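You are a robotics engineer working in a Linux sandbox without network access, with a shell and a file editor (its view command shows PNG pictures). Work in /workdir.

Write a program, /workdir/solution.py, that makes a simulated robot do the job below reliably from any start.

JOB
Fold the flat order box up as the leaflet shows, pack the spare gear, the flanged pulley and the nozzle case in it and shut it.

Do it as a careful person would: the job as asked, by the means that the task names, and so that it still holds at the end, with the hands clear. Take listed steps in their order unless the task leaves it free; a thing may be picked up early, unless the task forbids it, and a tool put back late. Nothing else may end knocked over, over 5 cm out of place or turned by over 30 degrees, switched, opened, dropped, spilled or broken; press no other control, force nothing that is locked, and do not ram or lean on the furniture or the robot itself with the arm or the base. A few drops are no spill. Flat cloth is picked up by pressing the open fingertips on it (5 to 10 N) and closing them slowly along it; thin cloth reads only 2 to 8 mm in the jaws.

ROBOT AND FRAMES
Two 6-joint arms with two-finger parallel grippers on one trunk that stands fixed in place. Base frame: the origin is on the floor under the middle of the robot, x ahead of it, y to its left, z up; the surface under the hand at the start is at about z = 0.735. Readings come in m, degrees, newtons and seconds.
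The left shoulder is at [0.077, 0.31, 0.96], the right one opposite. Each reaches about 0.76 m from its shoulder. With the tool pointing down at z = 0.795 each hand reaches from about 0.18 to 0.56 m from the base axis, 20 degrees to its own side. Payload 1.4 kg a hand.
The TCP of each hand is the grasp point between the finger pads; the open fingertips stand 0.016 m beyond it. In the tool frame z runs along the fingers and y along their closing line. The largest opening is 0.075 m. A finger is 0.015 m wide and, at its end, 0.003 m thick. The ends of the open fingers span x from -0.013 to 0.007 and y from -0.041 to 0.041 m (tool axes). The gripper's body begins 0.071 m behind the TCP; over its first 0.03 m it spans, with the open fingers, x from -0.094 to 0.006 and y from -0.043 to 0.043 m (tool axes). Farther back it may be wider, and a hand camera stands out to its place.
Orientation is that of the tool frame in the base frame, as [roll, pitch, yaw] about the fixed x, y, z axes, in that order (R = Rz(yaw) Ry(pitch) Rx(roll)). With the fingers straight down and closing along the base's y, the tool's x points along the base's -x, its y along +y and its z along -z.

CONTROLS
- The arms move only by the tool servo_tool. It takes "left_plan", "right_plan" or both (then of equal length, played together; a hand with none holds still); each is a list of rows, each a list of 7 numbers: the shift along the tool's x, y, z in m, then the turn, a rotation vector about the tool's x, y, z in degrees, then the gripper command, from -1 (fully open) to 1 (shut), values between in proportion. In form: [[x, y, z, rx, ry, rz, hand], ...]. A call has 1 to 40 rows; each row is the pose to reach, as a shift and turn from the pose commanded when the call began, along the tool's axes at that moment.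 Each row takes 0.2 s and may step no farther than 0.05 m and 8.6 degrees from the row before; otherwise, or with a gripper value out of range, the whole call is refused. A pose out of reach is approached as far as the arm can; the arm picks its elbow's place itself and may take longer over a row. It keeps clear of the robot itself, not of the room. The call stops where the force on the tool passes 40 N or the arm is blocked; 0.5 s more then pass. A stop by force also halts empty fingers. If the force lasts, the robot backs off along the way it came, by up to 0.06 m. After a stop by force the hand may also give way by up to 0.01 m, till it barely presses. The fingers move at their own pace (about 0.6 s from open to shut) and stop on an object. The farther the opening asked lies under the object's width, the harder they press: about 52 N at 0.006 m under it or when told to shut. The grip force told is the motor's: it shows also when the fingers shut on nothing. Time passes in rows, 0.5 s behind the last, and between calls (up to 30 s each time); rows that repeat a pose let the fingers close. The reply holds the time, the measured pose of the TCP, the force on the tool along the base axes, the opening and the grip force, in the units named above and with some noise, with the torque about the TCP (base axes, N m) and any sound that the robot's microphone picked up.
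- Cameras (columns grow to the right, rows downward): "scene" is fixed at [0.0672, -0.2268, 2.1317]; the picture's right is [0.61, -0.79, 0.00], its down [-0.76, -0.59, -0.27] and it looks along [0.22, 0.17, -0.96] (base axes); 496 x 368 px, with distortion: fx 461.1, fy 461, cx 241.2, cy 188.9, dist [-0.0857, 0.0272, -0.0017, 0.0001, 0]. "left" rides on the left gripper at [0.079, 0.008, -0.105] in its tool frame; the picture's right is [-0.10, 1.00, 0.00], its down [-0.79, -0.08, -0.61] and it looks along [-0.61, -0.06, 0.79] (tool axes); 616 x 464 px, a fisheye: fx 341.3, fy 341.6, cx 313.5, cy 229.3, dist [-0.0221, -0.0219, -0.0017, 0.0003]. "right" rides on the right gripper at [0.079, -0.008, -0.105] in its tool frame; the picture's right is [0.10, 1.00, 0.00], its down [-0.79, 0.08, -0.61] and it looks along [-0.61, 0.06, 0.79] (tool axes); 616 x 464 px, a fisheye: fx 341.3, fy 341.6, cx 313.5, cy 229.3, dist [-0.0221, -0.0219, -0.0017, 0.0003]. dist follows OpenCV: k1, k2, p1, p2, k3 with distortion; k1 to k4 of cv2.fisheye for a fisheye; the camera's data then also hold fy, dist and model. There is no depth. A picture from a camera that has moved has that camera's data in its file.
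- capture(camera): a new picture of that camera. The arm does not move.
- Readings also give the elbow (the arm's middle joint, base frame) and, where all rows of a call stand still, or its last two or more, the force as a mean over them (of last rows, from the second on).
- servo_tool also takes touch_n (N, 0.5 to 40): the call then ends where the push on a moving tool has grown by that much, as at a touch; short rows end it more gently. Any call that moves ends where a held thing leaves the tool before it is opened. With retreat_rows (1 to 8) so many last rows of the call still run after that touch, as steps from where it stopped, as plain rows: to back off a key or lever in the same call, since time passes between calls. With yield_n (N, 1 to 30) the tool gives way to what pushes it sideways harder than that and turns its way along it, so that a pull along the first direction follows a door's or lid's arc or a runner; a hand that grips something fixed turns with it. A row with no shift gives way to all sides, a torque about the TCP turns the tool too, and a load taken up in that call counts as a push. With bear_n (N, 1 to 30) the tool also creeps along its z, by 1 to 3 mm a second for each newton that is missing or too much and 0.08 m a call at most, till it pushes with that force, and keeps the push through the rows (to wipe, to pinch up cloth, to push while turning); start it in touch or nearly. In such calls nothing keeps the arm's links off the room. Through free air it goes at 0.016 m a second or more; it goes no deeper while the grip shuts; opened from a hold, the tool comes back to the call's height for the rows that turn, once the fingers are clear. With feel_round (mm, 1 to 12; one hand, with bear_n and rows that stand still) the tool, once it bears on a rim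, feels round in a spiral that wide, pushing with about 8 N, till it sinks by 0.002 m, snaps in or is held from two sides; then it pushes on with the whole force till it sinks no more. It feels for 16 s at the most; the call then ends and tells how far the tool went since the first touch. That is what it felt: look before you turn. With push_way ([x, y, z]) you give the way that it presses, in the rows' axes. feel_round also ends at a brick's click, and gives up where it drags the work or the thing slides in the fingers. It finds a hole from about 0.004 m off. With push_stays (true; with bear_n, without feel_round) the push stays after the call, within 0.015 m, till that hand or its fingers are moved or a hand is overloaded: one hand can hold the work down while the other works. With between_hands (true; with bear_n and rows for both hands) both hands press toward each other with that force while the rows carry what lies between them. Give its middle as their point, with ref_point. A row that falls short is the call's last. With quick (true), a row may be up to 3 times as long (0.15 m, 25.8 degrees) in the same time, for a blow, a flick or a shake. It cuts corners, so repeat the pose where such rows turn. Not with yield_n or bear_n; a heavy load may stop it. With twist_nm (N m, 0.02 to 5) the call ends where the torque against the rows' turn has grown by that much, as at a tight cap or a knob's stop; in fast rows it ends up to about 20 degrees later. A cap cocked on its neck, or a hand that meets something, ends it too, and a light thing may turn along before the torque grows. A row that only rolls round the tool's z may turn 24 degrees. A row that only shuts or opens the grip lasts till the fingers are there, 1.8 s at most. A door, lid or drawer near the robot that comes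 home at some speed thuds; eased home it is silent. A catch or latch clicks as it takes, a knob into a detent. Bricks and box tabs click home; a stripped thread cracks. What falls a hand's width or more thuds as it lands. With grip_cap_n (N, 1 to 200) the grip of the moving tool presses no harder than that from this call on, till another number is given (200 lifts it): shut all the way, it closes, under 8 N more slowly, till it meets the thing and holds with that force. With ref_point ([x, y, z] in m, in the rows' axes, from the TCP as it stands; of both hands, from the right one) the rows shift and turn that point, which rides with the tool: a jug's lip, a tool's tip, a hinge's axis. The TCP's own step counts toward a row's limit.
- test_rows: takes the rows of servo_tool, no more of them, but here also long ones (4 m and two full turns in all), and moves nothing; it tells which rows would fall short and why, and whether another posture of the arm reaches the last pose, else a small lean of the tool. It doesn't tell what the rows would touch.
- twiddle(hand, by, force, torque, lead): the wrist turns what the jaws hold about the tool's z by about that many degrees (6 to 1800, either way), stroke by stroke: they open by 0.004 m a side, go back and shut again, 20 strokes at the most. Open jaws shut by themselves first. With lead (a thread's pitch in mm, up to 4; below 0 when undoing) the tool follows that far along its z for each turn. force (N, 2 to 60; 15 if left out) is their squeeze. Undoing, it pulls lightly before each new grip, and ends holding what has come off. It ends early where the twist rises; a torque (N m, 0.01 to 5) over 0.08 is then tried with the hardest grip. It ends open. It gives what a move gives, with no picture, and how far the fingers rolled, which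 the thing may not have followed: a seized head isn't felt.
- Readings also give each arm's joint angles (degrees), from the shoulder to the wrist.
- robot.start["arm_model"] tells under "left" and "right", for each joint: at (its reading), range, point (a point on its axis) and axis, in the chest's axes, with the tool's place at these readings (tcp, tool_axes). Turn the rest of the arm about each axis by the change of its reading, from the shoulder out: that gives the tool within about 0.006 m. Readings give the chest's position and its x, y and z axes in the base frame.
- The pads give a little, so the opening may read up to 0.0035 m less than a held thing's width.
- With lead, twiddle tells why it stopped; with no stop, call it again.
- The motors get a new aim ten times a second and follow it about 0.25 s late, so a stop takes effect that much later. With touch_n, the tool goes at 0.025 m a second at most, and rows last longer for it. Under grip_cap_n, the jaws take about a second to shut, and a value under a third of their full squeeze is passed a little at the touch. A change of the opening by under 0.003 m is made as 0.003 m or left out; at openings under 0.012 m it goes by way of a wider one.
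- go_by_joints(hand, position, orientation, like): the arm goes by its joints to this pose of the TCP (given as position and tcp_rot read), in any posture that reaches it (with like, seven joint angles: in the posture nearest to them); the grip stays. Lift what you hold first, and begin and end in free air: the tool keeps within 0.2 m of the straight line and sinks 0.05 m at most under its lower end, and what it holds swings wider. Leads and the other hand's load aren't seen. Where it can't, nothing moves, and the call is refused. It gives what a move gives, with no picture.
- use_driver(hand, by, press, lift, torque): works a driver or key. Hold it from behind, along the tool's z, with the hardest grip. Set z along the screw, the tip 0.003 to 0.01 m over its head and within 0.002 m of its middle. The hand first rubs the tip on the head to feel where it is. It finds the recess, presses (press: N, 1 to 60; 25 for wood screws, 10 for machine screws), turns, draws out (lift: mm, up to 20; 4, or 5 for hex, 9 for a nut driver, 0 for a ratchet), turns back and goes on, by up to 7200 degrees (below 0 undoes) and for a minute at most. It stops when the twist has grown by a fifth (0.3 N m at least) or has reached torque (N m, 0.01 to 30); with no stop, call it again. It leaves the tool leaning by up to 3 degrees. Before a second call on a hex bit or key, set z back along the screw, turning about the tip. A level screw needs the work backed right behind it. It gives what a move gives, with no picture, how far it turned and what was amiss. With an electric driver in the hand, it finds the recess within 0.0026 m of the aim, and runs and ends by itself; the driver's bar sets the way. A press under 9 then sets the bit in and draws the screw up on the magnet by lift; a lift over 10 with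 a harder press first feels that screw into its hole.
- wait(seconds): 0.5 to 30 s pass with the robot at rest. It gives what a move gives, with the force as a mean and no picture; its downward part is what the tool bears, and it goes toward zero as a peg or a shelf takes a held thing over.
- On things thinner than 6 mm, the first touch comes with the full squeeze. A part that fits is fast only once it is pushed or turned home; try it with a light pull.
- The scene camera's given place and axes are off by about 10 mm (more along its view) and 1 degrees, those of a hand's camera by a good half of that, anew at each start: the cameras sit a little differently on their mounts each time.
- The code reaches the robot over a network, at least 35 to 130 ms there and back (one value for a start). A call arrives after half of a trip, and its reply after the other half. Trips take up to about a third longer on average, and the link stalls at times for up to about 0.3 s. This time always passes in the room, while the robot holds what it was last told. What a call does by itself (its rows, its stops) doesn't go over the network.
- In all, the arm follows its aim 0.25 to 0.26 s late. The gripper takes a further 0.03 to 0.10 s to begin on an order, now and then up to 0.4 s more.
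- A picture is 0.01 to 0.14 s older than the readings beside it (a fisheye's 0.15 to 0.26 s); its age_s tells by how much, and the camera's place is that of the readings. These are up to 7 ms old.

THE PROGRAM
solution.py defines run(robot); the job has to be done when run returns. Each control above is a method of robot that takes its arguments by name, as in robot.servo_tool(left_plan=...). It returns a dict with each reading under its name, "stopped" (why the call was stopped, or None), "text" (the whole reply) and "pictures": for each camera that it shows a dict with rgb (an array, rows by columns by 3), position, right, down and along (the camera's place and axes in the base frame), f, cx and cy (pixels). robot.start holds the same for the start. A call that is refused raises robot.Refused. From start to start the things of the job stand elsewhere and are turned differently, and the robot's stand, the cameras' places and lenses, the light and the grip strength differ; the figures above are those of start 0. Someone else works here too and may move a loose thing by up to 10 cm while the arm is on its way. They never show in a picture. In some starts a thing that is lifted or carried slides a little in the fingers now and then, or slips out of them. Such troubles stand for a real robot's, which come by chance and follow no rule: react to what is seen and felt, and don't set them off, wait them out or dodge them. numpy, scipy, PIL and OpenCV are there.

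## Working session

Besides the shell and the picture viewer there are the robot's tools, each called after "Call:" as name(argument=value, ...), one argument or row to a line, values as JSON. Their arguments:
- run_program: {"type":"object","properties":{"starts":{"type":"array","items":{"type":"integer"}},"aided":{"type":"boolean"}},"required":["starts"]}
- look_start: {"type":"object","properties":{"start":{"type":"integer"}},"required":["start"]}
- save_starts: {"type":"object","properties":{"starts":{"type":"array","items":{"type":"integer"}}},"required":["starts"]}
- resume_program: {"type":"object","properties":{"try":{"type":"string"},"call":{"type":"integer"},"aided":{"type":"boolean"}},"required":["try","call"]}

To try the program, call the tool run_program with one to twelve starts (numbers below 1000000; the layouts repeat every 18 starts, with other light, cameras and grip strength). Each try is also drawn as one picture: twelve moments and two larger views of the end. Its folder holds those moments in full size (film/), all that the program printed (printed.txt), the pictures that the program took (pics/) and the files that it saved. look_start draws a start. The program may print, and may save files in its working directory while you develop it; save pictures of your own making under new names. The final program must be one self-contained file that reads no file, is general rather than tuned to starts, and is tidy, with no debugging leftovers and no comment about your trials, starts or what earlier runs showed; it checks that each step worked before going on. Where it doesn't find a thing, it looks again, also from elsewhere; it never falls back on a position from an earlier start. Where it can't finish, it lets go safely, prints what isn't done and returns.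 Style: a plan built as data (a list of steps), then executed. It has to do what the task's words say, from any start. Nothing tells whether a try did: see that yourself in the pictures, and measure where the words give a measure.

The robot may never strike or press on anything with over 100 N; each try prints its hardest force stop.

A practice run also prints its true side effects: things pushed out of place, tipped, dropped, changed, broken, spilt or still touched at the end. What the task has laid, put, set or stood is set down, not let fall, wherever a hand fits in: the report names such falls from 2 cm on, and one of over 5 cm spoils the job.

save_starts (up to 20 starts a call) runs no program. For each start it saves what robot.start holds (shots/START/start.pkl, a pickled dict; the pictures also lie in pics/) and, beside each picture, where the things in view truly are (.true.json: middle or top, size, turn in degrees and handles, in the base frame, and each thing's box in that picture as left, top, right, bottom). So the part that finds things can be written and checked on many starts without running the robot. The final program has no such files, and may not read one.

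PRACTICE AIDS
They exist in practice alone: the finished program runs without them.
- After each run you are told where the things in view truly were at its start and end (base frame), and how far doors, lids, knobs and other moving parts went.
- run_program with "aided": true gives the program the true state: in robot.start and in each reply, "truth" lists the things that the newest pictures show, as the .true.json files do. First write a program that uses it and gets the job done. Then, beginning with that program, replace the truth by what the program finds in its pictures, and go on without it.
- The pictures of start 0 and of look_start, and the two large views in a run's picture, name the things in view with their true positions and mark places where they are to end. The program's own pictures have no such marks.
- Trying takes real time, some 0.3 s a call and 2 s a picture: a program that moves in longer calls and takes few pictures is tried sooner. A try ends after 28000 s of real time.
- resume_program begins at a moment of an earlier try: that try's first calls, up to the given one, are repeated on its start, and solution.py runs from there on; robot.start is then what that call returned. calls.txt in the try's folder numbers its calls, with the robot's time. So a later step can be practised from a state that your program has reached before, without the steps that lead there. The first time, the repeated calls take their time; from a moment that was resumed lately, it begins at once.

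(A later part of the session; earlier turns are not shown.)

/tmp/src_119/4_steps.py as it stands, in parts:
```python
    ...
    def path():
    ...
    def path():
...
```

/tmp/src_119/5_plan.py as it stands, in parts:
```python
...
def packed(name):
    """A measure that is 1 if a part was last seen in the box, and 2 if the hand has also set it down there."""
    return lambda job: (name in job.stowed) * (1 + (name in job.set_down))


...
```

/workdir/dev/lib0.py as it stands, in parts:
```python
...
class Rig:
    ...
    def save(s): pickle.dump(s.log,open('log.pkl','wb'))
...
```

Call:
run_program(
  starts=[189,190,191,192,193,194,195,196,197],
)

```text
start 189: the program ran to its end; ended at 967 s after 432 calls; force stops 0; side effects: none; picture: runs/121_start189/film.png
truly, at the start (base frame, m): flat order box middle [0.451, -0.17, 0.736], turned 173.0 degrees; spare gear middle [0.403, 0.182, 0.754], turned -109.0 degrees; flat order box inside top [0.451, -0.172, 0.738], turned 173.0 degrees; flanged pulley middle [0.481, 0.155, 0.754], turned -109.0 degrees; nozzle case middle [0.56, 0.128, 0.754], turned -105.0 degrees; flat order box right side middle [0.336, -0.157, 0.736], turned to 0.0 degrees (shut 90.0, open 0.0); flat order box right front ear middle [0.348, -0.055, 0.736], turned to -0.0 degrees (shut 90.0, open 0.0); order board middle [0.477, 0.157, 0.74], turned -109.0 degrees; flat order box right back ear middle [0.325, -0.256, 0.736], turned to 0.0 degrees (shut 90.0, open 0.0); flat order box front wall middle [0.463, -0.07, 0.736], turned to -0.0 degrees (shut 90.0, open 0.0); flat order box wall top middle [0.466, -0.043, 0.736], turned to -0.0 degrees (shut 90.0, open 0.0); flat order box inner wall middle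 [0.469, -0.016, 0.736], turned to 0.0 degrees (shut 90.0, open 0.0); flat order box back wall middle [0.439, -0.27, 0.736], turned to -0.0 degrees (shut 90.0, open 0.0); flat order box right lid wing middle [0.323, -0.356, 0.736], turned to 0.0 degrees (shut 90.0, open 0.0); flat order box left side middle [0.566, -0.184, 0.736], turned to 0.0 degrees (shut 90.0, open 0.0); flat order box left front ear middle [0.578, -0.082, 0.736], turned to -0.0 degrees (shut 90.0, open 0.0)
truly, at the end (base frame, m): flat order box inside top [0.403, -0.107, 0.738], turned 175.0 degrees; order board middle [0.477, 0.157, 0.74], turned -109.0 degrees; flat order box right back ear middle [0.332, -0.172, 0.761], turned to 89.5 degrees (shut 90.0, open 0.0); flat order box back wall middle [0.396, -0.183, 0.761], turned to 87.5 degrees (shut 90.0, open 0.0); flat order box wall top middle [0.41, -0.032, 0.785], turned to 90.0 degrees (shut 90.0, open 0.0); flat order box front wall middle [0.411, -0.029, 0.761], turned to 89.4 degrees (shut 90.0, open 0.0); flat order box inner wall middle [0.41, -0.036, 0.761], turned to 89.2 degrees (shut 90.0, open 0.0); flat order box lid flap middle [0.41, -0.04, 0.76], turned to 85.1 degrees (shut 90.0, open 0.0); flat order box right lid wing middle [0.317, -0.102, 0.763], turned to 92.4 degrees (shut 90.0, open 0.0); flat order box lid middle [0.403, -0.112, 0.782], turned to 94.6 degrees (shut 90.0, open 0.0); flat order box right side middle [0.312, -0.097, 0.761], turned to 89.6 degrees (shut 90.0, open 0.0); flat order box left side middle [0.495, -0.114, 0.761], turned to 89.6 degrees (shut 90.0, open 0.0)
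truly, parts that move: flat order box right side turns from 90 (shut) to 0 (open) degrees: 0 at the start, 0 to 152.3 on the way, 89.6 at the end; flat order box right front ear turns from 90 (shut) to 0 (open) degrees: -0 at the start, -40 to 156.5 on the way, 89.6 at the end; flat order box right back ear turns from 90 (shut) to 0 (open) degrees: 0 at the start, -40.4 to 159.2 on the way, 89.5 at the end; flat order box front wall turns from 90 (shut) to 0 (open) degrees: -0 at the start, -6.9 to 90.5 on the way, 89.4 at the end; flat order box wall top turns from 90 (shut) to 0 (open) degrees: -0 at the start, -0.2 to 98.4 on the way, 90 at the end; flat order box inner wall turns from 90 (shut) to 0 (open) degrees: 0 at the start, -1.1 to 111.1 on the way, 89.2 at the end; flat order box back wall turns from 90 (shut) to 0 (open) degrees: -0 at the start, -0.4 to 90.5 on the way, 87.5 at the end; flat order box right lid wing turns from 90 (shut) to 0 (open) degrees: 0 at the start, -0.4 to 172 on the way, 92.4 at the end
The box is packed and shut.

start 190: the program ran to its end; ended at 1144 s after 504 calls; force stops 0; side effects: none; picture: runs/121_start190/film.png
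truly, at the start (base frame, m): flat order box middle [0.48, -0.173, 0.736], turned 167.0 degrees; spare gear middle [0.41, 0.168, 0.754], turned -86.0 degrees; flat order box inside top [0.48, -0.174, 0.738], turned 167.0 degrees; flanged pulley middle [0.492, 0.174, 0.754], turned -86.0 degrees; nozzle case middle [0.575, 0.18, 0.754], turned -82.0 degrees; flat order box right side middle [0.367, -0.148, 0.736], turned to 0.0 degrees (shut 90.0, open 0.0); flat order box right front ear middle [0.39, -0.048, 0.736], turned to -0.0 degrees (shut 90.0, open 0.0); flat order box right back ear middle [0.346, -0.246, 0.736], turned to 0.0 degrees (shut 90.0, open 0.0); flat order box front wall middle [0.502, -0.074, 0.736], turned to -0.0 degrees (shut 90.0, open 0.0); flat order box wall top middle [0.508, -0.048, 0.736], turned to -0.0 degrees (shut 90.0, open 0.0); flat order box inner wall middle [0.514, -0.021, 0.736], turned to 0.0 degrees (shut 90.0, open 0.0); flat order box right lid wing middle [0.334, -0.345, 0.736], turned to 0.0 degrees (shut 90.0, open 0.0); flat order box back wall middle [0.458, -0.271, 0.736], turned to -0.0 degrees (shut 90.0, open 0.0); flat order box lid middle [0.438, -0.364, 0.736], turned to 0.0 degrees (shut 90.0, open 0.0); order board middle [0.487, 0.174, 0.74], turned -86.0 degrees; flat order box left side middle [0.593, -0.198, 0.736], turned to 0.0 degrees (shut 90.0, open 0.0)
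truly, at the end (base frame, m): flat order box middle [0.399, -0.098, 0.736], turned 174.0 degrees; flat order box inside top [0.399, -0.099, 0.738], turned 174.0 degrees; order board middle [0.487, 0.174, 0.74], turned -86.0 degrees; flat order box wall top middle [0.407, -0.025, 0.784], turned to 91.2 degrees (shut 90.0, open 0.0); flat order box right back ear middle [0.328, -0.164, 0.761], turned to 89.4 degrees (shut 90.0, open 0.0); flat order box front wall middle [0.407, -0.021, 0.761], turned to 89.4 degrees (shut 90.0, open 0.0); flat order box back wall middle [0.391, -0.175, 0.761], turned to 87.5 degrees (shut 90.0, open 0.0); flat order box inner wall middle [0.406, -0.028, 0.761], turned to 88.0 degrees (shut 90.0, open 0.0); flat order box lid flap middle [0.406, -0.033, 0.759], turned to 85.1 degrees (shut 90.0, open 0.0); flat order box right lid wing middle [0.314, -0.094, 0.763], turned to 94.2 degrees (shut 90.0, open 0.0); flat order box lid middle [0.399, -0.105, 0.782], turned to 94.6 degrees (shut 90.0, open 0.0); flat order box right side middle [0.308, -0.089, 0.761], turned to 89.6 degrees (shut 90.0, open 0.0); flat order box left lid wing middle [0.484, -0.111, 0.763], turned to 93.6 degrees (shut 90.0, open 0.0)
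truly, parts that move: flat order box right side turns from 90 (shut) to 0 (open) degrees: 0 at the start, 0 to 148.4 on the way, 89.6 at the end; flat order box right front ear turns from 90 (shut) to 0 (open) degrees: -0 at the start, -25.4 to 156.5 on the way, 89.6 at the end; flat order box right back ear turns from 90 (shut) to 0 (open) degrees: 0 at the start, -25.6 to 159 on the way, 89.4 at the end; flat order box front wall turns from 90 (shut) to 0 (open) degrees: -0 at the start, -2.6 to 91.1 on the way, 89.4 at the end; flat order box wall top turns from 90 (shut) to 0 (open) degrees: -0 at the start, -0.2 to 98.5 on the way, 91.2 at the end; flat order box inner wall turns from 90 (shut) to 0 (open) degrees: 0 at the start, -1.4 to 111.3 on the way, 88 at the end; flat order box right lid wing turns from 90 (shut) to 0 (open) degrees: 0 at the start, 0 to 172 on the way, 94.2 at the end; flat order box back wall turns from 90 (shut) to 0 (open) degrees: -0 at the start, -0.9 to 90.5 on the way, 87.5 at the end
The box is packed and shut.

start 191: the program ran to its end; ended at 1006 s after 431 calls; force stops 0; side effects: none; picture: runs/121_start191/film.png
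truly, at the start (base frame, m): flat order box middle [0.47, -0.181, 0.736], turned 169.0 degrees; spare gear middle [0.398, 0.122, 0.754], turned -77.0 degrees; flat order box inside top [0.47, -0.182, 0.738], turned 169.0 degrees; flanged pulley middle [0.479, 0.14, 0.754], turned -77.0 degrees; nozzle case middle [0.56, 0.158, 0.754], turned -73.0 degrees; flat order box right side middle [0.356, -0.159, 0.736], turned to 0.0 degrees (shut 90.0, open 0.0); flat order box right back ear middle [0.338, -0.258, 0.736], turned to 0.0 degrees (shut 90.0, open 0.0); flat order box right front ear middle [0.375, -0.059, 0.736], turned to -0.0 degrees (shut 90.0, open 0.0); flat order box back wall middle [0.452, -0.28, 0.736], turned to -0.0 degrees (shut 90.0, open 0.0); flat order box right lid wing middle [0.33, -0.357, 0.736], turned to 0.0 degrees (shut 90.0, open 0.0); flat order box front wall middle [0.489, -0.082, 0.736], turned to -0.0 degrees (shut 90.0, open 0.0); flat order box wall top middle [0.494, -0.055, 0.736], turned to -0.0 degrees (shut 90.0, open 0.0); flat order box inner wall middle [0.499, -0.028, 0.736], turned to 0.0 degrees (shut 90.0, open 0.0); flat order box lid middle [0.434, -0.373, 0.736], turned to 0.0 degrees (shut 90.0, open 0.0); flat order box left side middle [0.584, -0.202, 0.736], turned to 0.0 degrees (shut 90.0, open 0.0); flat order box left back ear middle [0.565, -0.3, 0.736], turned to 0.0 degrees (shut 90.0, open 0.0)
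truly, at the end (base frame, m): flat order box inside top [0.408, -0.099, 0.738], turned 174.0 degrees; order board middle [0.474, 0.139, 0.74], turned -77.0 degrees; flat order box right back ear middle [0.337, -0.163, 0.761], turned to 89.5 degrees (shut 90.0, open 0.0); flat order box wall top middle [0.417, -0.024, 0.785], turned to 89.4 degrees (shut 90.0, open 0.0); flat order box back wall middle [0.4, -0.174, 0.761], turned to 87.6 degrees (shut 90.0, open 0.0); flat order box front wall middle [0.417, -0.021, 0.761], turned to 89.4 degrees (shut 90.0, open 0.0); flat order box inner wall middle [0.416, -0.028, 0.761], turned to 89.7 degrees (shut 90.0, open 0.0); flat order box lid flap middle [0.416, -0.032, 0.759], turned to 84.7 degrees (shut 90.0, open 0.0); flat order box lid middle [0.408, -0.104, 0.781], turned to 95.0 degrees (shut 90.0, open 0.0); flat order box right lid wing middle [0.323, -0.093, 0.763], turned to 92.8 degrees (shut 90.0, open 0.0); flat order box right side middle [0.318, -0.087, 0.761], turned to 89.7 degrees (shut 90.0, open 0.0); flat order box left lid wing middle [0.494, -0.111, 0.763], turned to 93.4 degrees (shut 90.0, open 0.0); flat order box left side middle [0.5, -0.107, 0.761], turned to 89.7 degrees (shut 90.0, open 0.0)
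truly, parts that move: flat order box right side turns from 90 (shut) to 0 (open) degrees: 0 at the start, 0 to 149.5 on the way, 89.7 at the end; flat order box right back ear turns from 90 (shut) to 0 (open) degrees: 0 at the start, -28.9 to 159.2 on the way, 89.5 at the end; flat order box right front ear turns from 90 (shut) to 0 (open) degrees: -0 at the start, -28.7 to 157.1 on the way, 89.6 at the end; flat order box back wall turns from 90 (shut) to 0 (open) degrees: -0 at the start, -0.4 to 90.5 on the way, 87.6 at the end; flat order box right lid wing turns from 90 (shut) to 0 (open) degrees: 0 at the start, 0 to 172 on the way, 92.8 at the end; flat order box front wall turns from 90 (shut) to 0 (open) degrees: -0 at the start, -7.9 to 90.5 on the way, 89.4 at the end; flat order box wall top turns from 90 (shut) to 0 (open) degrees: -0 at the start, -0.2 to 98.5 on the way, 89.4 at the end; flat order box inner wall turns from 90 (shut) to 0 (open) degrees: 0 at the start, -1 to 110.7 on the way, 89.7 at the end
The box is packed and shut.

start 192: the program ran to its end; ended at 923 s after 408 calls; force stops 0; side effects: none; picture: runs/121_start192/film.png
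truly, at the start (base frame, m): flat order box middle [0.458, -0.189, 0.736], turned -150.0 degrees; spare gear middle [0.406, 0.13, 0.754], turned -88.0 degrees; flat order box inside top [0.459, -0.191, 0.738], turned -150.0 degrees; flanged pulley middle [0.489, 0.132, 0.754], turned -88.0 degrees; nozzle case middle [0.572, 0.135, 0.754], turned -84.0 degrees; flat order box right side middle [0.358, -0.247, 0.736], turned to 0.0 degrees (shut 90.0, open 0.0); flat order box right front ear middle [0.307, -0.158, 0.736], turned to -0.0 degrees (shut 90.0, open 0.0); flat order box front wall middle [0.408, -0.102, 0.736], turned to -0.0 degrees (shut 90.0, open 0.0); flat order box wall top middle [0.394, -0.078, 0.736], turned to -0.0 degrees (shut 90.0, open 0.0); flat order box right back ear middle [0.409, -0.334, 0.736], turned to 0.0 degrees (shut 90.0, open 0.0); flat order box inner wall middle [0.381, -0.055, 0.736], turned to 0.0 degrees (shut 90.0, open 0.0); flat order box back wall middle [0.509, -0.276, 0.736], turned to -0.0 degrees (shut 90.0, open 0.0); flat order box left side middle [0.559, -0.131, 0.736], turned to 0.0 degrees (shut 90.0, open 0.0); flat order box left front ear middle [0.507, -0.043, 0.736], turned to -0.0 degrees (shut 90.0, open 0.0); flat order box right lid wing middle [0.467, -0.414, 0.736], turned to 0.0 degrees (shut 90.0, open 0.0); flat order box lid middle [0.557, -0.359, 0.736], turned to 0.0 degrees (shut 90.0, open 0.0)
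truly, at the end (base frame, m): flat order box inside top [0.387, -0.105, 0.738], turned 173.0 degrees; order board middle [0.484, 0.132, 0.74], turned -88.0 degrees; flat order box right back ear middle [0.314, -0.169, 0.761], turned to 89.4 degrees (shut 90.0, open 0.0); flat order box wall top middle [0.396, -0.03, 0.784], turned to 91.9 degrees (shut 90.0, open 0.0); flat order box back wall middle [0.378, -0.18, 0.761], turned to 87.5 degrees (shut 90.0, open 0.0); flat order box front wall middle [0.396, -0.027, 0.761], turned to 89.4 degrees (shut 90.0, open 0.0); flat order box inner wall middle [0.395, -0.034, 0.761], turned to 87.3 degrees (shut 90.0, open 0.0); flat order box lid flap middle [0.395, -0.039, 0.758], turned to 84.6 degrees (shut 90.0, open 0.0); flat order box lid middle [0.386, -0.11, 0.781], turned to 95.1 degrees (shut 90.0, open 0.0); flat order box right lid wing middle [0.3, -0.098, 0.763], turned to 88.8 degrees (shut 90.0, open 0.0); flat order box right side middle [0.296, -0.092, 0.761], turned to 89.7 degrees (shut 90.0, open 0.0); flat order box left side middle [0.478, -0.114, 0.761], turned to 89.7 degrees (shut 90.0, open 0.0)
truly, parts that move: flat order box right side turns from 90 (shut) to 0 (open) degrees: 0 at the start, 0 to 154.3 on the way, 89.7 at the end; flat order box right front ear turns from 90 (shut) to 0 (open) degrees: -0 at the start, -46.7 to 157.3 on the way, 89.6 at the end; flat order box front wall turns from 90 (shut) to 0 (open) degrees: -0 at the start, -6.5 to 90.5 on the way, 89.4 at the end; flat order box wall top turns from 90 (shut) to 0 (open) degrees: -0 at the start, -0.2 to 98.4 on the way, 91.9 at the end; flat order box right back ear turns from 90 (shut) to 0 (open) degrees: 0 at the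 start, -47.1 to 159 on the way, 89.4 at the end; flat order box inner wall turns from 90 (shut) to 0 (open) degrees: 0 at the start, -0.5 to 111.1 on the way, 87.3 at the end; flat order box back wall turns from 90 (shut) to 0 (open) degrees: -0 at the start, -0.7 to 90.5 on the way, 87.5 at the end; flat order box left side turns from 90 (shut) to 0 (open) degrees: 0 at the start, 0 to 149.7 on the way, 89.7 at the end
The box is packed and shut.

start 193: the program ran to its end; ended at 1018 s after 441 calls; force stops 0; side effects: none; picture: runs/121_start193/film.png
truly, at the start (base frame, m): flat order box middle [0.487, -0.176, 0.736], turned -174.0 degrees; spare gear middle [0.397, 0.159, 0.754], turned -102.0 degrees; flat order box inside top [0.487, -0.178, 0.738], turned -174.0 degrees; flanged pulley middle [0.478, 0.142, 0.754], turned -102.0 degrees; nozzle case middle [0.559, 0.125, 0.754], turned -98.0 degrees; flat order box right side middle [0.372, -0.188, 0.736], turned to 0.0 degrees (shut 90.0, open 0.0); flat order box right front ear middle [0.362, -0.086, 0.736], turned to -0.0 degrees (shut 90.0, open 0.0); flat order box right back ear middle [0.382, -0.288, 0.736], turned to 0.0 degrees (shut 90.0, open 0.0); flat order box front wall middle [0.477, -0.076, 0.736], turned to -0.0 degrees (shut 90.0, open 0.0); flat order box wall top middle [0.474, -0.049, 0.736], turned to -0.0 degrees (shut 90.0, open 0.0); flat order box inner wall middle [0.471, -0.022, 0.736], turned to 0.0 degrees (shut 90.0, open 0.0); flat order box back wall middle [0.497, -0.277, 0.736], turned to -0.0 degrees (shut 90.0, open 0.0); flat order box right lid wing middle [0.402, -0.385, 0.736], turned to 0.0 degrees (shut 90.0, open 0.0);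 flat order box lid middle [0.507, -0.372, 0.736], turned to 0.0 degrees (shut 90.0, open 0.0); flat order box left side middle [0.602, -0.165, 0.736], turned to 0.0 degrees (shut 90.0, open 0.0); flat order box left front ear middle [0.592, -0.063, 0.736], turned to -0.0 degrees (shut 90.0, open 0.0)
truly, at the end (base frame, m): flat order box inside top [0.402, -0.105, 0.738], turned 175.0 degrees; order board middle [0.473, 0.143, 0.74], turned -102.0 degrees; flat order box right back ear middle [0.33, -0.171, 0.761], turned to 89.4 degrees (shut 90.0, open 0.0); flat order box wall top middle [0.409, -0.03, 0.785], turned to 90.4 degrees (shut 90.0, open 0.0); flat order box back wall middle [0.394, -0.181, 0.761], turned to 87.5 degrees (shut 90.0, open 0.0); flat order box front wall middle [0.409, -0.027, 0.761], turned to 89.4 degrees (shut 90.0, open 0.0); flat order box inner wall middle [0.408, -0.034, 0.761], turned to 88.7 degrees (shut 90.0, open 0.0); flat order box lid flap middle [0.408, -0.039, 0.76], turned to 85.2 degrees (shut 90.0, open 0.0); flat order box right lid wing middle [0.315, -0.1, 0.764], turned to 90.3 degrees (shut 90.0, open 0.0); flat order box lid middle [0.401, -0.111, 0.782], turned to 94.4 degrees (shut 90.0, open 0.0); flat order box right side middle [0.31, -0.095, 0.761], turned to 89.6 degrees (shut 90.0, open 0.0); flat order box left side middle [0.493, -0.112, 0.761], turned to 89.5 degrees (shut 90.0, open 0.0)
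truly, parts that move: flat order box right side turns from 90 (shut) to 0 (open) degrees: 0 at the start, 0 to 152.9 on the way, 89.6 at the end; flat order box right front ear turns from 90 (shut) to 0 (open) degrees: -0 at the start, -42.3 to 156.9 on the way, 89.6 at the end; flat order box right back ear turns from 90 (shut) to 0 (open) degrees: 0 at the start, -42.7 to 158.9 on the way, 89.4 at the end; flat order box front wall turns from 90 (shut) to 0 (open) degrees: -0 at the start, -8.3 to 90.5 on the way, 89.4 at the end; flat order box wall top turns from 90 (shut) to 0 (open) degrees: -0 at the start, -0.2 to 98.3 on the way, 90.4 at the end; flat order box inner wall turns from 90 (shut) to 0 (open) degrees: 0 at the start, -0.5 to 111.4 on the way, 88.7 at the end; flat order box back wall turns from 90 (shut) to 0 (open) degrees: -0 at the start, -0.6 to 90.5 on the way, 87.5 at the end; flat order box right lid wing turns from 90 (shut) to 0 (open) degrees: 0 at the start, 0 to 165 on the way, 90.3 at the end
The box is packed and shut.

start 194: the program ran to its end; ended at 997 s after 437 calls; force stops 0; side effects: none; picture: runs/121_start194/film.png
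truly, at the start (base frame, m): flat order box middle [0.471, -0.171, 0.736], turned 150.0 degrees; spare gear middle [0.445, 0.203, 0.754], turned -112.0 degrees; flat order box inside top [0.47, -0.172, 0.738], turned 150.0 degrees; flanged pulley middle [0.522, 0.172, 0.754], turned -112.0 degrees; nozzle case middle [0.599, 0.14, 0.754], turned -108.0 degrees; flat order box right back ear middle [0.321, -0.199, 0.736], turned to 0.0 degrees (shut 90.0, open 0.0); flat order box right side middle [0.371, -0.112, 0.736], turned to 0.0 degrees (shut 90.0, open 0.0); flat order box back wall middle [0.421, -0.258, 0.736], turned to -0.0 degrees (shut 90.0, open 0.0); flat order box right lid wing middle [0.28, -0.29, 0.736], turned to 0.0 degrees (shut 90.0, open 0.0); flat order box right front ear middle [0.423, -0.024, 0.736], turned to -0.0 degrees (shut 90.0, open 0.0); flat order box lid middle [0.372, -0.34, 0.736], turned to 0.0 degrees (shut 90.0, open 0.0); flat order box front wall middle [0.522, -0.084, 0.736], turned to -0.0 degrees (shut 90.0, open 0.0); flat order box wall top middle [0.536, -0.06, 0.736], turned to -0.0 degrees (shut 90.0, open 0.0); flat order box left back ear middle [0.521, -0.315, 0.736], turned to 0.0 degrees (shut 90.0, open 0.0); flat order box left side middle [0.571, -0.229, 0.736], turned to 0.0 degrees (shut 90.0, open 0.0); flat order box inner wall middle [0.549, -0.037, 0.736], turned to 0.0 degrees (shut 90.0, open 0.0)
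truly, at the end (base frame, m): flat order box inside top [0.404, -0.112, 0.738], turned 174.0 degrees; order board middle [0.517, 0.173, 0.74], turned -112.0 degrees; flat order box right back ear middle [0.332, -0.176, 0.761], turned to 89.4 degrees (shut 90.0, open 0.0); flat order box back wall middle [0.396, -0.187, 0.761], turned to 87.5 degrees (shut 90.0, open 0.0); flat order box wall top middle [0.412, -0.037, 0.784], turned to 91.1 degrees (shut 90.0, open 0.0); flat order box front wall middle [0.412, -0.033, 0.761], turned to 89.4 degrees (shut 90.0, open 0.0); flat order box inner wall middle [0.411, -0.041, 0.761], turned to 88.0 degrees (shut 90.0, open 0.0); flat order box lid flap middle [0.411, -0.045, 0.76], turned to 85.3 degrees (shut 90.0, open 0.0); flat order box lid middle [0.403, -0.117, 0.782], turned to 94.4 degrees (shut 90.0, open 0.0); flat order box right lid wing middle [0.318, -0.105, 0.764], turned to 92.7 degrees (shut 90.0, open 0.0); flat order box right side middle [0.313, -0.1, 0.761], turned to 89.5 degrees (shut 90.0, open 0.0); flat order box left side middle [0.495, -0.12, 0.761], turned to 89.6 degrees (shut 90.0, open 0.0)
truly, parts that move: flat order box right back ear turns from 90 (shut) to 0 (open) degrees: 0 at the start, -32.4 to 158.8 on the way, 89.4 at the end; flat order box right side turns from 90 (shut) to 0 (open) degrees: 0 at the start, 0 to 150.2 on the way, 89.5 at the end; flat order box back wall turns from 90 (shut) to 0 (open) degrees: -0 at the start, -0.5 to 90.5 on the way, 87.5 at the end; flat order box right lid wing turns from 90 (shut) to 0 (open) degrees: 0 at the start, 0 to 172 on the way, 92.7 at the end; flat order box right front ear turns from 90 (shut) to 0 (open) degrees: -0 at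 the start, -32 to 157.4 on the way, 89.6 at the end; flat order box lid turns from 90 (shut) to 0 (open) degrees: 0 at the start, -0.3 to 94.4 on the way, 94.4 at the end; flat order box front wall turns from 90 (shut) to 0 (open) degrees: -0 at the start, -7.2 to 90.5 on the way, 89.4 at the end; flat order box wall top turns from 90 (shut) to 0 (open) degrees: -0 at the start, -0.2 to 98.4 on the way, 91.1 at the end
The box is packed and shut.

start 195: the program ran to its end; ended at 981 s after 432 calls; force stops 0; side effects: none; picture: runs/121_start195/film.png
truly, at the start (base frame, m): flat order box middle [0.471, -0.177, 0.736], turned 166.0 degrees; spare gear middle [0.408, 0.197, 0.754], turned -119.0 degrees; flat order box inside top [0.47, -0.179, 0.738], turned 166.0 degrees; flanged pulley middle [0.48, 0.157, 0.754], turned -119.0 degrees; nozzle case middle [0.553, 0.116, 0.754], turned -115.0 degrees; flat order box right side middle [0.359, -0.149, 0.736], turned to 0.0 degrees (shut 90.0, open 0.0); flat order box right front ear middle [0.384, -0.05, 0.736], turned to -0.0 degrees (shut 90.0, open 0.0); flat order box right back ear middle [0.334, -0.246, 0.736], turned to 0.0 degrees (shut 90.0, open 0.0); flat order box front wall middle [0.496, -0.08, 0.736], turned to -0.0 degrees (shut 90.0, open 0.0); flat order box wall top middle [0.503, -0.053, 0.736], turned to -0.0 degrees (shut 90.0, open 0.0); flat order box back wall middle [0.446, -0.275, 0.736], turned to -0.0 degrees (shut 90.0, open 0.0); flat order box inner wall middle [0.509, -0.027, 0.736], turned to 0.0 degrees (shut 90.0, open 0.0); flat order box right lid wing middle [0.319, -0.344, 0.736], turned to 0.0 degrees (shut 90.0, open 0.0); flat order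 box lid middle [0.422, -0.368, 0.736], turned to 0.0 degrees (shut 90.0, open 0.0); flat order box left side middle [0.583, -0.206, 0.736], turned to 0.0 degrees (shut 90.0, open 0.0); flat order box left front ear middle [0.608, -0.107, 0.736], turned to -0.0 degrees (shut 90.0, open 0.0)
truly, at the end (base frame, m): flat order box inside top [0.397, -0.101, 0.738], turned 171.0 degrees; order board middle [0.476, 0.159, 0.74], turned -119.0 degrees; flat order box right front ear middle [0.346, -0.017, 0.761], turned to 89.6 degrees (shut 90.0, open 0.0); flat order box wall top middle [0.408, -0.026, 0.785], turned to 90.4 degrees (shut 90.0, open 0.0); flat order box right back ear middle [0.322, -0.162, 0.761], turned to 89.5 degrees (shut 90.0, open 0.0); flat order box back wall middle [0.385, -0.176, 0.761], turned to 87.5 degrees (shut 90.0, open 0.0); flat order box front wall middle [0.409, -0.023, 0.761], turned to 89.4 degrees (shut 90.0, open 0.0); flat order box inner wall middle [0.408, -0.03, 0.761], turned to 88.7 degrees (shut 90.0, open 0.0); flat order box lid flap middle [0.407, -0.035, 0.759], turned to 85.0 degrees (shut 90.0, open 0.0); flat order box lid middle [0.396, -0.106, 0.782], turned to 94.7 degrees (shut 90.0, open 0.0); flat order box right side middle [0.306, -0.085, 0.761], turned to 89.6 degrees (shut 90.0, open 0.0); flat order box right lid wing middle [0.31, -0.09, 0.763], turned to 87.8 degrees (shut 90.0, open 0.0); flat order box left lid wing middle [0.481, -0.117, 0.763], turned to 93.8 degrees (shut 90.0, open 0.0); flat order box left side middle [0.488, -0.113, 0.761], turned to 89.7 degrees (shut 90.0, open 0.0)
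truly, parts that move: flat order box right side turns from 90 (shut) to 0 (open) degrees: 0 at the start, 0 to 154.2 on the way, 89.6 at the end; flat order box right front ear turns from 90 (shut) to 0 (open) degrees: -0 at the start, -46.4 to 157.4 on the way, 89.6 at the end; flat order box right back ear turns from 90 (shut) to 0 (open) degrees: 0 at the start, -46.8 to 158.8 on the way, 89.5 at the end; flat order box front wall turns from 90 (shut) to 0 (open) degrees: -0 at the start, -3.5 to 90.5 on the way, 89.4 at the end; flat order box wall top turns from 90 (shut) to 0 (open) degrees: -0 at the start, -0.2 to 98.3 on the way, 90.4 at the end; flat order box back wall turns from 90 (shut) to 0 (open) degrees: -0 at the start, -0.4 to 90.5 on the way, 87.5 at the end; flat order box inner wall turns from 90 (shut) to 0 (open) degrees: 0 at the start, -0.5 to 112.2 on the way, 88.7 at the end; flat order box right lid wing turns from 90 (shut) to 0 (open) degrees: 0 at the start, 0 to 172 on the way, 87.8 at the end
The box is packed and shut.

start 196: the program ran to its end; ended at 1031 s after 465 calls; force stops 2, the hardest at 40 N; side effects: none; picture: runs/121_start196/film.png
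truly, at the start (base frame, m): flat order box middle [0.483, -0.194, 0.736], turned 169.0 degrees; spare gear middle [0.419, 0.178, 0.754], turned -96.0 degrees; flat order box inside top [0.482, -0.196, 0.738], turned 169.0 degrees; flanged pulley middle [0.501, 0.168, 0.754], turned -96.0 degrees; nozzle case middle [0.584, 0.159, 0.754], turned -92.0 degrees; flat order box right front ear middle [0.388, -0.072, 0.736], turned to -0.0 degrees (shut 90.0, open 0.0); flat order box right side middle [0.369, -0.173, 0.736], turned to 0.0 degrees (shut 90.0, open 0.0); flat order box right back ear middle [0.351, -0.271, 0.736], turned to 0.0 degrees (shut 90.0, open 0.0); flat order box front wall middle [0.501, -0.095, 0.736], turned to -0.0 degrees (shut 90.0, open 0.0); flat order box wall top middle [0.506, -0.068, 0.736], turned to -0.0 degrees (shut 90.0, open 0.0); flat order box inner wall middle [0.511, -0.041, 0.736], turned to 0.0 degrees (shut 90.0, open 0.0); flat order box back wall middle [0.464, -0.293, 0.736], turned to -0.0 degrees (shut 90.0, open 0.0); flat order box right lid wing middle [0.343, -0.37, 0.736], turned to 0.0 degrees (shut 90.0, open 0.0); flat order box left front ear middle [0.615, -0.114, 0.736], turned to -0.0 degrees (shut 90.0, open 0.0); flat order box left side middle [0.596, -0.215, 0.736], turned to 0.0 degrees (shut 90.0, open 0.0); flat order box lid middle [0.447, -0.387, 0.736], turned to 0.0 degrees (shut 90.0, open 0.0)
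truly, at the end (base frame, m): flat order box inside top [0.404, -0.102, 0.738], turned 173.0 degrees; order board middle [0.496, 0.169, 0.74], turned -96.0 degrees; flat order box wall top middle [0.413, -0.027, 0.785], turned to 89.1 degrees (shut 90.0, open 0.0); flat order box right back ear middle [0.332, -0.166, 0.761], turned to 89.4 degrees (shut 90.0, open 0.0); flat order box front wall middle [0.413, -0.024, 0.761], turned to 89.4 degrees (shut 90.0, open 0.0); flat order box back wall middle [0.395, -0.177, 0.761], turned to 87.5 degrees (shut 90.0, open 0.0); flat order box inner wall middle [0.412, -0.031, 0.761], turned to 90.0 degrees (shut 90.0, open 0.0); flat order box lid flap middle [0.412, -0.035, 0.761], turned to 85.7 degrees (shut 90.0, open 0.0); flat order box lid middle [0.403, -0.107, 0.783], turned to 94.0 degrees (shut 90.0, open 0.0); flat order box right lid wing middle [0.318, -0.095, 0.764], turned to 93.4 degrees (shut 90.0, open 0.0); flat order box right side middle [0.313, -0.09, 0.761], turned to 89.5 degrees (shut 90.0, open 0.0)
truly, parts that move: flat order box right front ear turns from 90 (shut) to 0 (open) degrees: -0 at the start, -42.4 to 156.5 on the way, 89.6 at the end; flat order box right side turns from 90 (shut) to 0 (open) degrees: 0 at the start, 0 to 153 on the way, 89.5 at the end; flat order box right back ear turns from 90 (shut) to 0 (open) degrees: 0 at the start, -42.8 to 159.3 on the way, 89.4 at the end; flat order box front wall turns from 90 (shut) to 0 (open) degrees: -0 at the start, -7.1 to 90.5 on the way, 89.4 at the end; flat order box wall top turns from 90 (shut) to 0 (open) degrees: -0 at the start, -0.2 to 98.6 on the way, 89.1 at the end; flat order box inner wall turns from 90 (shut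) to 0 (open) degrees: 0 at the start, -0.2 to 111.6 on the way, 90 at the end; flat order box back wall turns from 90 (shut) to 0 (open) degrees: -0 at the start, -0.8 to 90.5 on the way, 87.5 at the end; flat order box right lid wing turns from 90 (shut) to 0 (open) degrees: 0 at the start, -0.4 to 172 on the way, 93.4 at the end
The box is packed and shut.

start 197: the program ran to its end; ended at 1023 s after 444 calls; force stops 0; side effects: none; picture: runs/121_start197/film.png
truly, at the start (base frame, m): flat order box middle [0.455, -0.176, 0.736], turned 153.0 degrees; spare gear middle [0.396, 0.193, 0.754], turned -107.0 degrees; flat order box inside top [0.454, -0.178, 0.738], turned 153.0 degrees; flanged pulley middle [0.476, 0.169, 0.754], turned -107.0 degrees; nozzle case middle [0.555, 0.145, 0.754], turned -103.0 degrees; flat order box right side middle [0.352, -0.125, 0.736], turned to 0.0 degrees (shut 90.0, open 0.0); flat order box right back ear middle [0.307, -0.214, 0.736], turned to 0.0 degrees (shut 90.0, open 0.0); flat order box back wall middle [0.41, -0.267, 0.736], turned to -0.0 degrees (shut 90.0, open 0.0); flat order box right front ear middle [0.398, -0.033, 0.736], turned to -0.0 degrees (shut 90.0, open 0.0); flat order box front wall middle [0.5, -0.086, 0.736], turned to -0.0 degrees (shut 90.0, open 0.0); flat order box right lid wing middle [0.272, -0.308, 0.736], turned to 0.0 degrees (shut 90.0, open 0.0); flat order box lid middle [0.367, -0.352, 0.736], turned to 0.0 degrees (shut 90.0, open 0.0); flat order box wall top middle [0.512, -0.062, 0.736], turned to -0.0 degrees (shut 90.0, open 0.0); flat order box left side middle [0.559, -0.228, 0.736], turned to 0.0 degrees (shut 90.0, open 0.0);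 flat order box inner wall middle [0.524, -0.038, 0.736], turned to 0.0 degrees (shut 90.0, open 0.0); flat order box left back ear middle [0.514, -0.318, 0.736], turned to 0.0 degrees (shut 90.0, open 0.0)
truly, at the end (base frame, m): flat order box middle [0.413, -0.103, 0.736], turned 174.0 degrees; flat order box inside top [0.413, -0.104, 0.738], turned 174.0 degrees; order board middle [0.471, 0.17, 0.74], turned -107.0 degrees; flat order box right back ear middle [0.341, -0.169, 0.761], turned to 89.4 degrees (shut 90.0, open 0.0); flat order box wall top middle [0.421, -0.03, 0.785], turned to 87.4 degrees (shut 90.0, open 0.0); flat order box back wall middle [0.404, -0.18, 0.761], turned to 87.5 degrees (shut 90.0, open 0.0); flat order box front wall middle [0.421, -0.026, 0.761], turned to 89.4 degrees (shut 90.0, open 0.0); flat order box inner wall middle [0.42, -0.033, 0.761], turned to 91.7 degrees (shut 90.0, open 0.0); flat order box lid flap middle [0.42, -0.038, 0.76], turned to 85.4 degrees (shut 90.0, open 0.0); flat order box lid middle [0.412, -0.11, 0.782], turned to 94.3 degrees (shut 90.0, open 0.0); flat order box right lid wing middle [0.326, -0.098, 0.764], turned to 91.5 degrees (shut 90.0, open 0.0); flat order box right side middle [0.322, -0.093, 0.761], turned to 89.6 degrees (shut 90.0, open 0.0); flat order box left lid wing middle [0.498, -0.117, 0.764], turned to 92.1 degrees (shut 90.0, open 0.0); flat order box left side middle [0.504, -0.113, 0.761], turned to 90.0 degrees (shut 90.0, open 0.0)
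truly, parts that move: flat order box right side turns from 90 (shut) to 0 (open) degrees: 0 at the start, 0 to 149.8 on the way, 89.6 at the end; flat order box right back ear turns from 90 (shut) to 0 (open) degrees: 0 at the start, -31 to 159.6 on the way, 89.4 at the end; flat order box back wall turns from 90 (shut) to 0 (open) degrees: -0 at the start, -0.4 to 90.5 on the way, 87.5 at the end; flat order box right front ear turns from 90 (shut) to 0 (open) degrees: -0 at the start, -30.7 to 156.5 on the way, 89.6 at the end; flat order box front wall turns from 90 (shut) to 0 (open) degrees: -0 at the start, -8.2 to 91.2 on the way, 89.4 at the end; flat order box right lid wing turns from 90 (shut) to 0 (open) degrees: 0 at the start, -0.2 to 172 on the way, 91.5 at the end; flat order box lid turns from 90 (shut) to 0 (open) degrees: 0 at the start, -0.4 to 94.3 on the way, 94.3 at the end; flat order box wall top turns from 90 (shut) to 0 (open) degrees: -0 at the start, -0.2 to 98.8 on the way, 87.4 at the end
The box is packed and shut.
```

View /workdir/runs/121_start196/film.png

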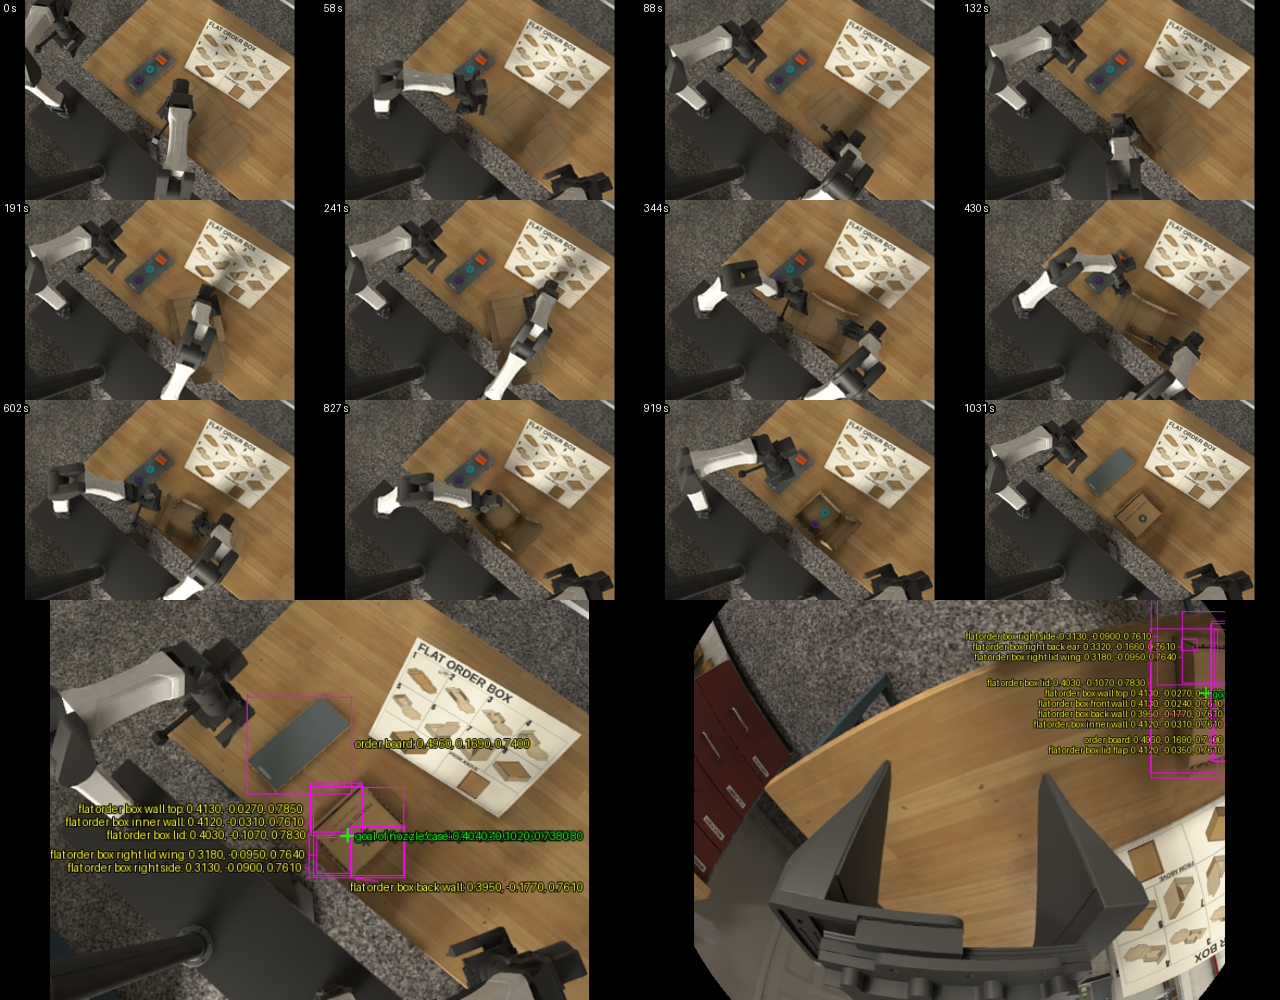

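```bash
cd /workdir && ls runs/121_start196 runs/121_start196/film && ls runs/121_start196/pics | wc -l && ls runs/121_start196/pics | grep png | tail -40 && grep -n -i "force\b.*stop\|stopped" runs/121_start196/calls.txt | head; cat runs/121_start196/printed.txt
```

```text
runs/121_start196:
calls.txt
film
film.png
pics
printed.txt
solution.py

runs/121_start196/film:
00_0s.png
01_58s.png
02_88s.png
03_132s.png
04_191s.png
05_241s.png
06_344s.png
07_430s.png
08_602s.png
09_827s.png
10_919s.png
11_1031s.png
204
331_left.png
335_right.png
341_right.png
345_left.png
357_right.png
362_right.png
368_right.png
372_right.png
378_right.png
380_right.png
384_right.png
387_right.png
392_right.png
394_right.png
398_right.png
403_right.png
409_right.png
413_left.png
415_left.png
418_left.png
424_left.png
431_left.png
433_left.png
435_left.png
438_left.png
443_left.png
450_left.png
453_left.png
455_left.png
458_left.png
463_left.png
469_left.png
471_left.png
474_right.png
481_right.png
484_left.png
487_right.png
492_left.png
502_left.png
516_left.png
The box is packed and shut.
```

```bash
cd /workdir && python3 - <<'E'
import glob,os,json,numpy as np
from PIL import Image,ImageDraw
runs=sorted(glob.glob('runs/120_start*'))+sorted(glob.glob('runs/121_start*'))
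W,H=300,230
m=Image.new('RGB',(W*6,H*3))
for i,r in enumerate(runs):
    f=sorted(glob.glob(r+'/film/*.png'))[-1]
    im=Image.open(f).convert('RGB')
    w,h=im.size
    im=im.crop((int(w*.28),int(h*.15),int(w*.78),int(h*.78))).resize((W,H),Image.LANCZOS)
    ImageDraw.Draw(im).text((3,3),r[-3:],fill=(255,255,0))
    m.paste(im,(i%6*W,i//6*H))
m.save('/tmp/ends.png')
E
tail -75 runs/121_start196/calls.txt | cut -c1-110
```

```text
391 899.6 s servo_tool
392 902.7 s servo_tool
393 907.7 s servo_tool
394 907.8 s capture
395 909.2 s servo_tool
396 910.0 s servo_tool
397 910.7 s servo_tool
398 912.7 s servo_tool
399 913.9 s servo_tool
400 915.5 s servo_tool
401 915.5 s capture
402 919.5 s servo_tool
403 919.5 s capture
404 921.4 s servo_tool
405 921.5 s capture
406 925.1 s servo_tool
407 925.9 s servo_tool
408 926.0 s capture
409 927.0 s servo_tool
410 927.8 s servo_tool
411 930.3 s servo_tool
412 935.7 s servo_tool
413 935.7 s capture
414 937.3 s servo_tool
415 938.1 s servo_tool
416 940.1 s servo_tool
417 941.8 s servo_tool
418 943.3 s servo_tool
419 943.4 s capture
420 947.7 s servo_tool
421 947.8 s capture
422 951.5 s servo_tool
423 955.5 s servo_tool
424 955.6 s capture
425 957.3 s servo_tool
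426 958.1 s servo_tool
427 962.5 s servo_tool
428 965.3 s servo_tool
429 968.6 s servo_tool
430 968.7 s capture
431 973.7 s servo_tool
432 977.9 s servo_tool
433 978.0 s capture
434 979.5 s servo_tool
435 982.5 s servo_tool
436 982.6 s capture
437 984.2 s servo_tool
438 984.9 s servo_tool
439 989.5 s servo_tool
440 991.3 s servo_tool
441 991.4 s capture
442 993.2 s servo_tool
443 994.0 s servo_tool
444 995.4 s servo_tool
445 996.7 s servo_tool
446 998.1 s servo_tool
447 999.3 s servo_tool
448 1000.9 s servo_tool
449 1002.6 s servo_tool
450 1004.3 s servo_tool
451 1004.4 s capture
452 1007.9 s servo_tool
453 1008.6 s servo_tool
454 1010.0 s servo_tool
455 1011.0 s servo_tool
456 1012.1 s servo_tool
457 1013.3 s servo_tool
458 1014.5 s servo_tool
459 1015.9 s servo_tool
460 1017.4 s servo_tool
461 1019.2 s servo_tool
462 1022.2 s servo_tool
463 1024.5 s servo_tool
464 1024.5 s capture
465 1031.1 s servo_tool
```

View /tmp/ends.png

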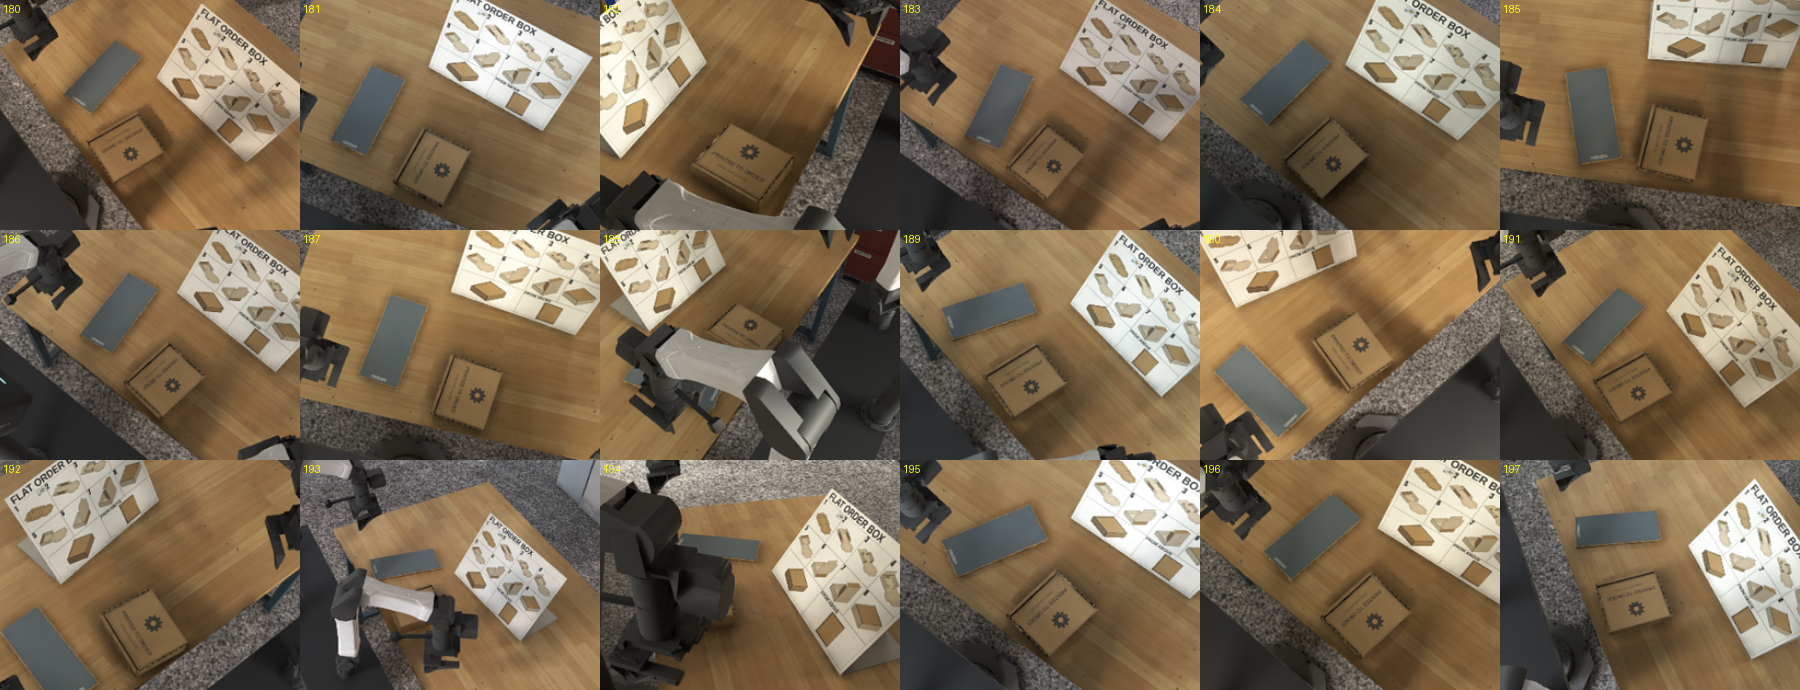

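```bash
cd /workdir && python3 - <<'E'
import glob,os,json,numpy as np
from PIL import Image,ImageDraw
runs=sorted(glob.glob('runs/120_start*'))+sorted(glob.glob('runs/121_start*'))
W,H=308,232
a=Image.new('RGB',(W*6,H*3)); b=a.copy()
for i,r in enumerate(runs):
    ps=sorted(glob.glob(r+'/pics/*.png'))
    kinds=[p.rsplit('_',1)[1][:-4] for p in ps]
    # last long run of left pictures = the packing
    j=len(ps)-1
    while not all(k=='left' for k in kinds[j-5:j+1]): j-=1
    for m,p in ((a,ps[j]),(b,ps[-1])):
        im=Image.open(p).convert('RGB').resize((W,H),Image.LANCZOS)
        ImageDraw.Draw(im).text((3,3),r[-3:]+' '+os.path.basename(p),fill=(255,255,0))
        m.paste(im,(i%6*W,i//6*H))
a.save('/tmp/packed.png'); b.save('/tmp/last.png')
E
```

```text
(no output)
```

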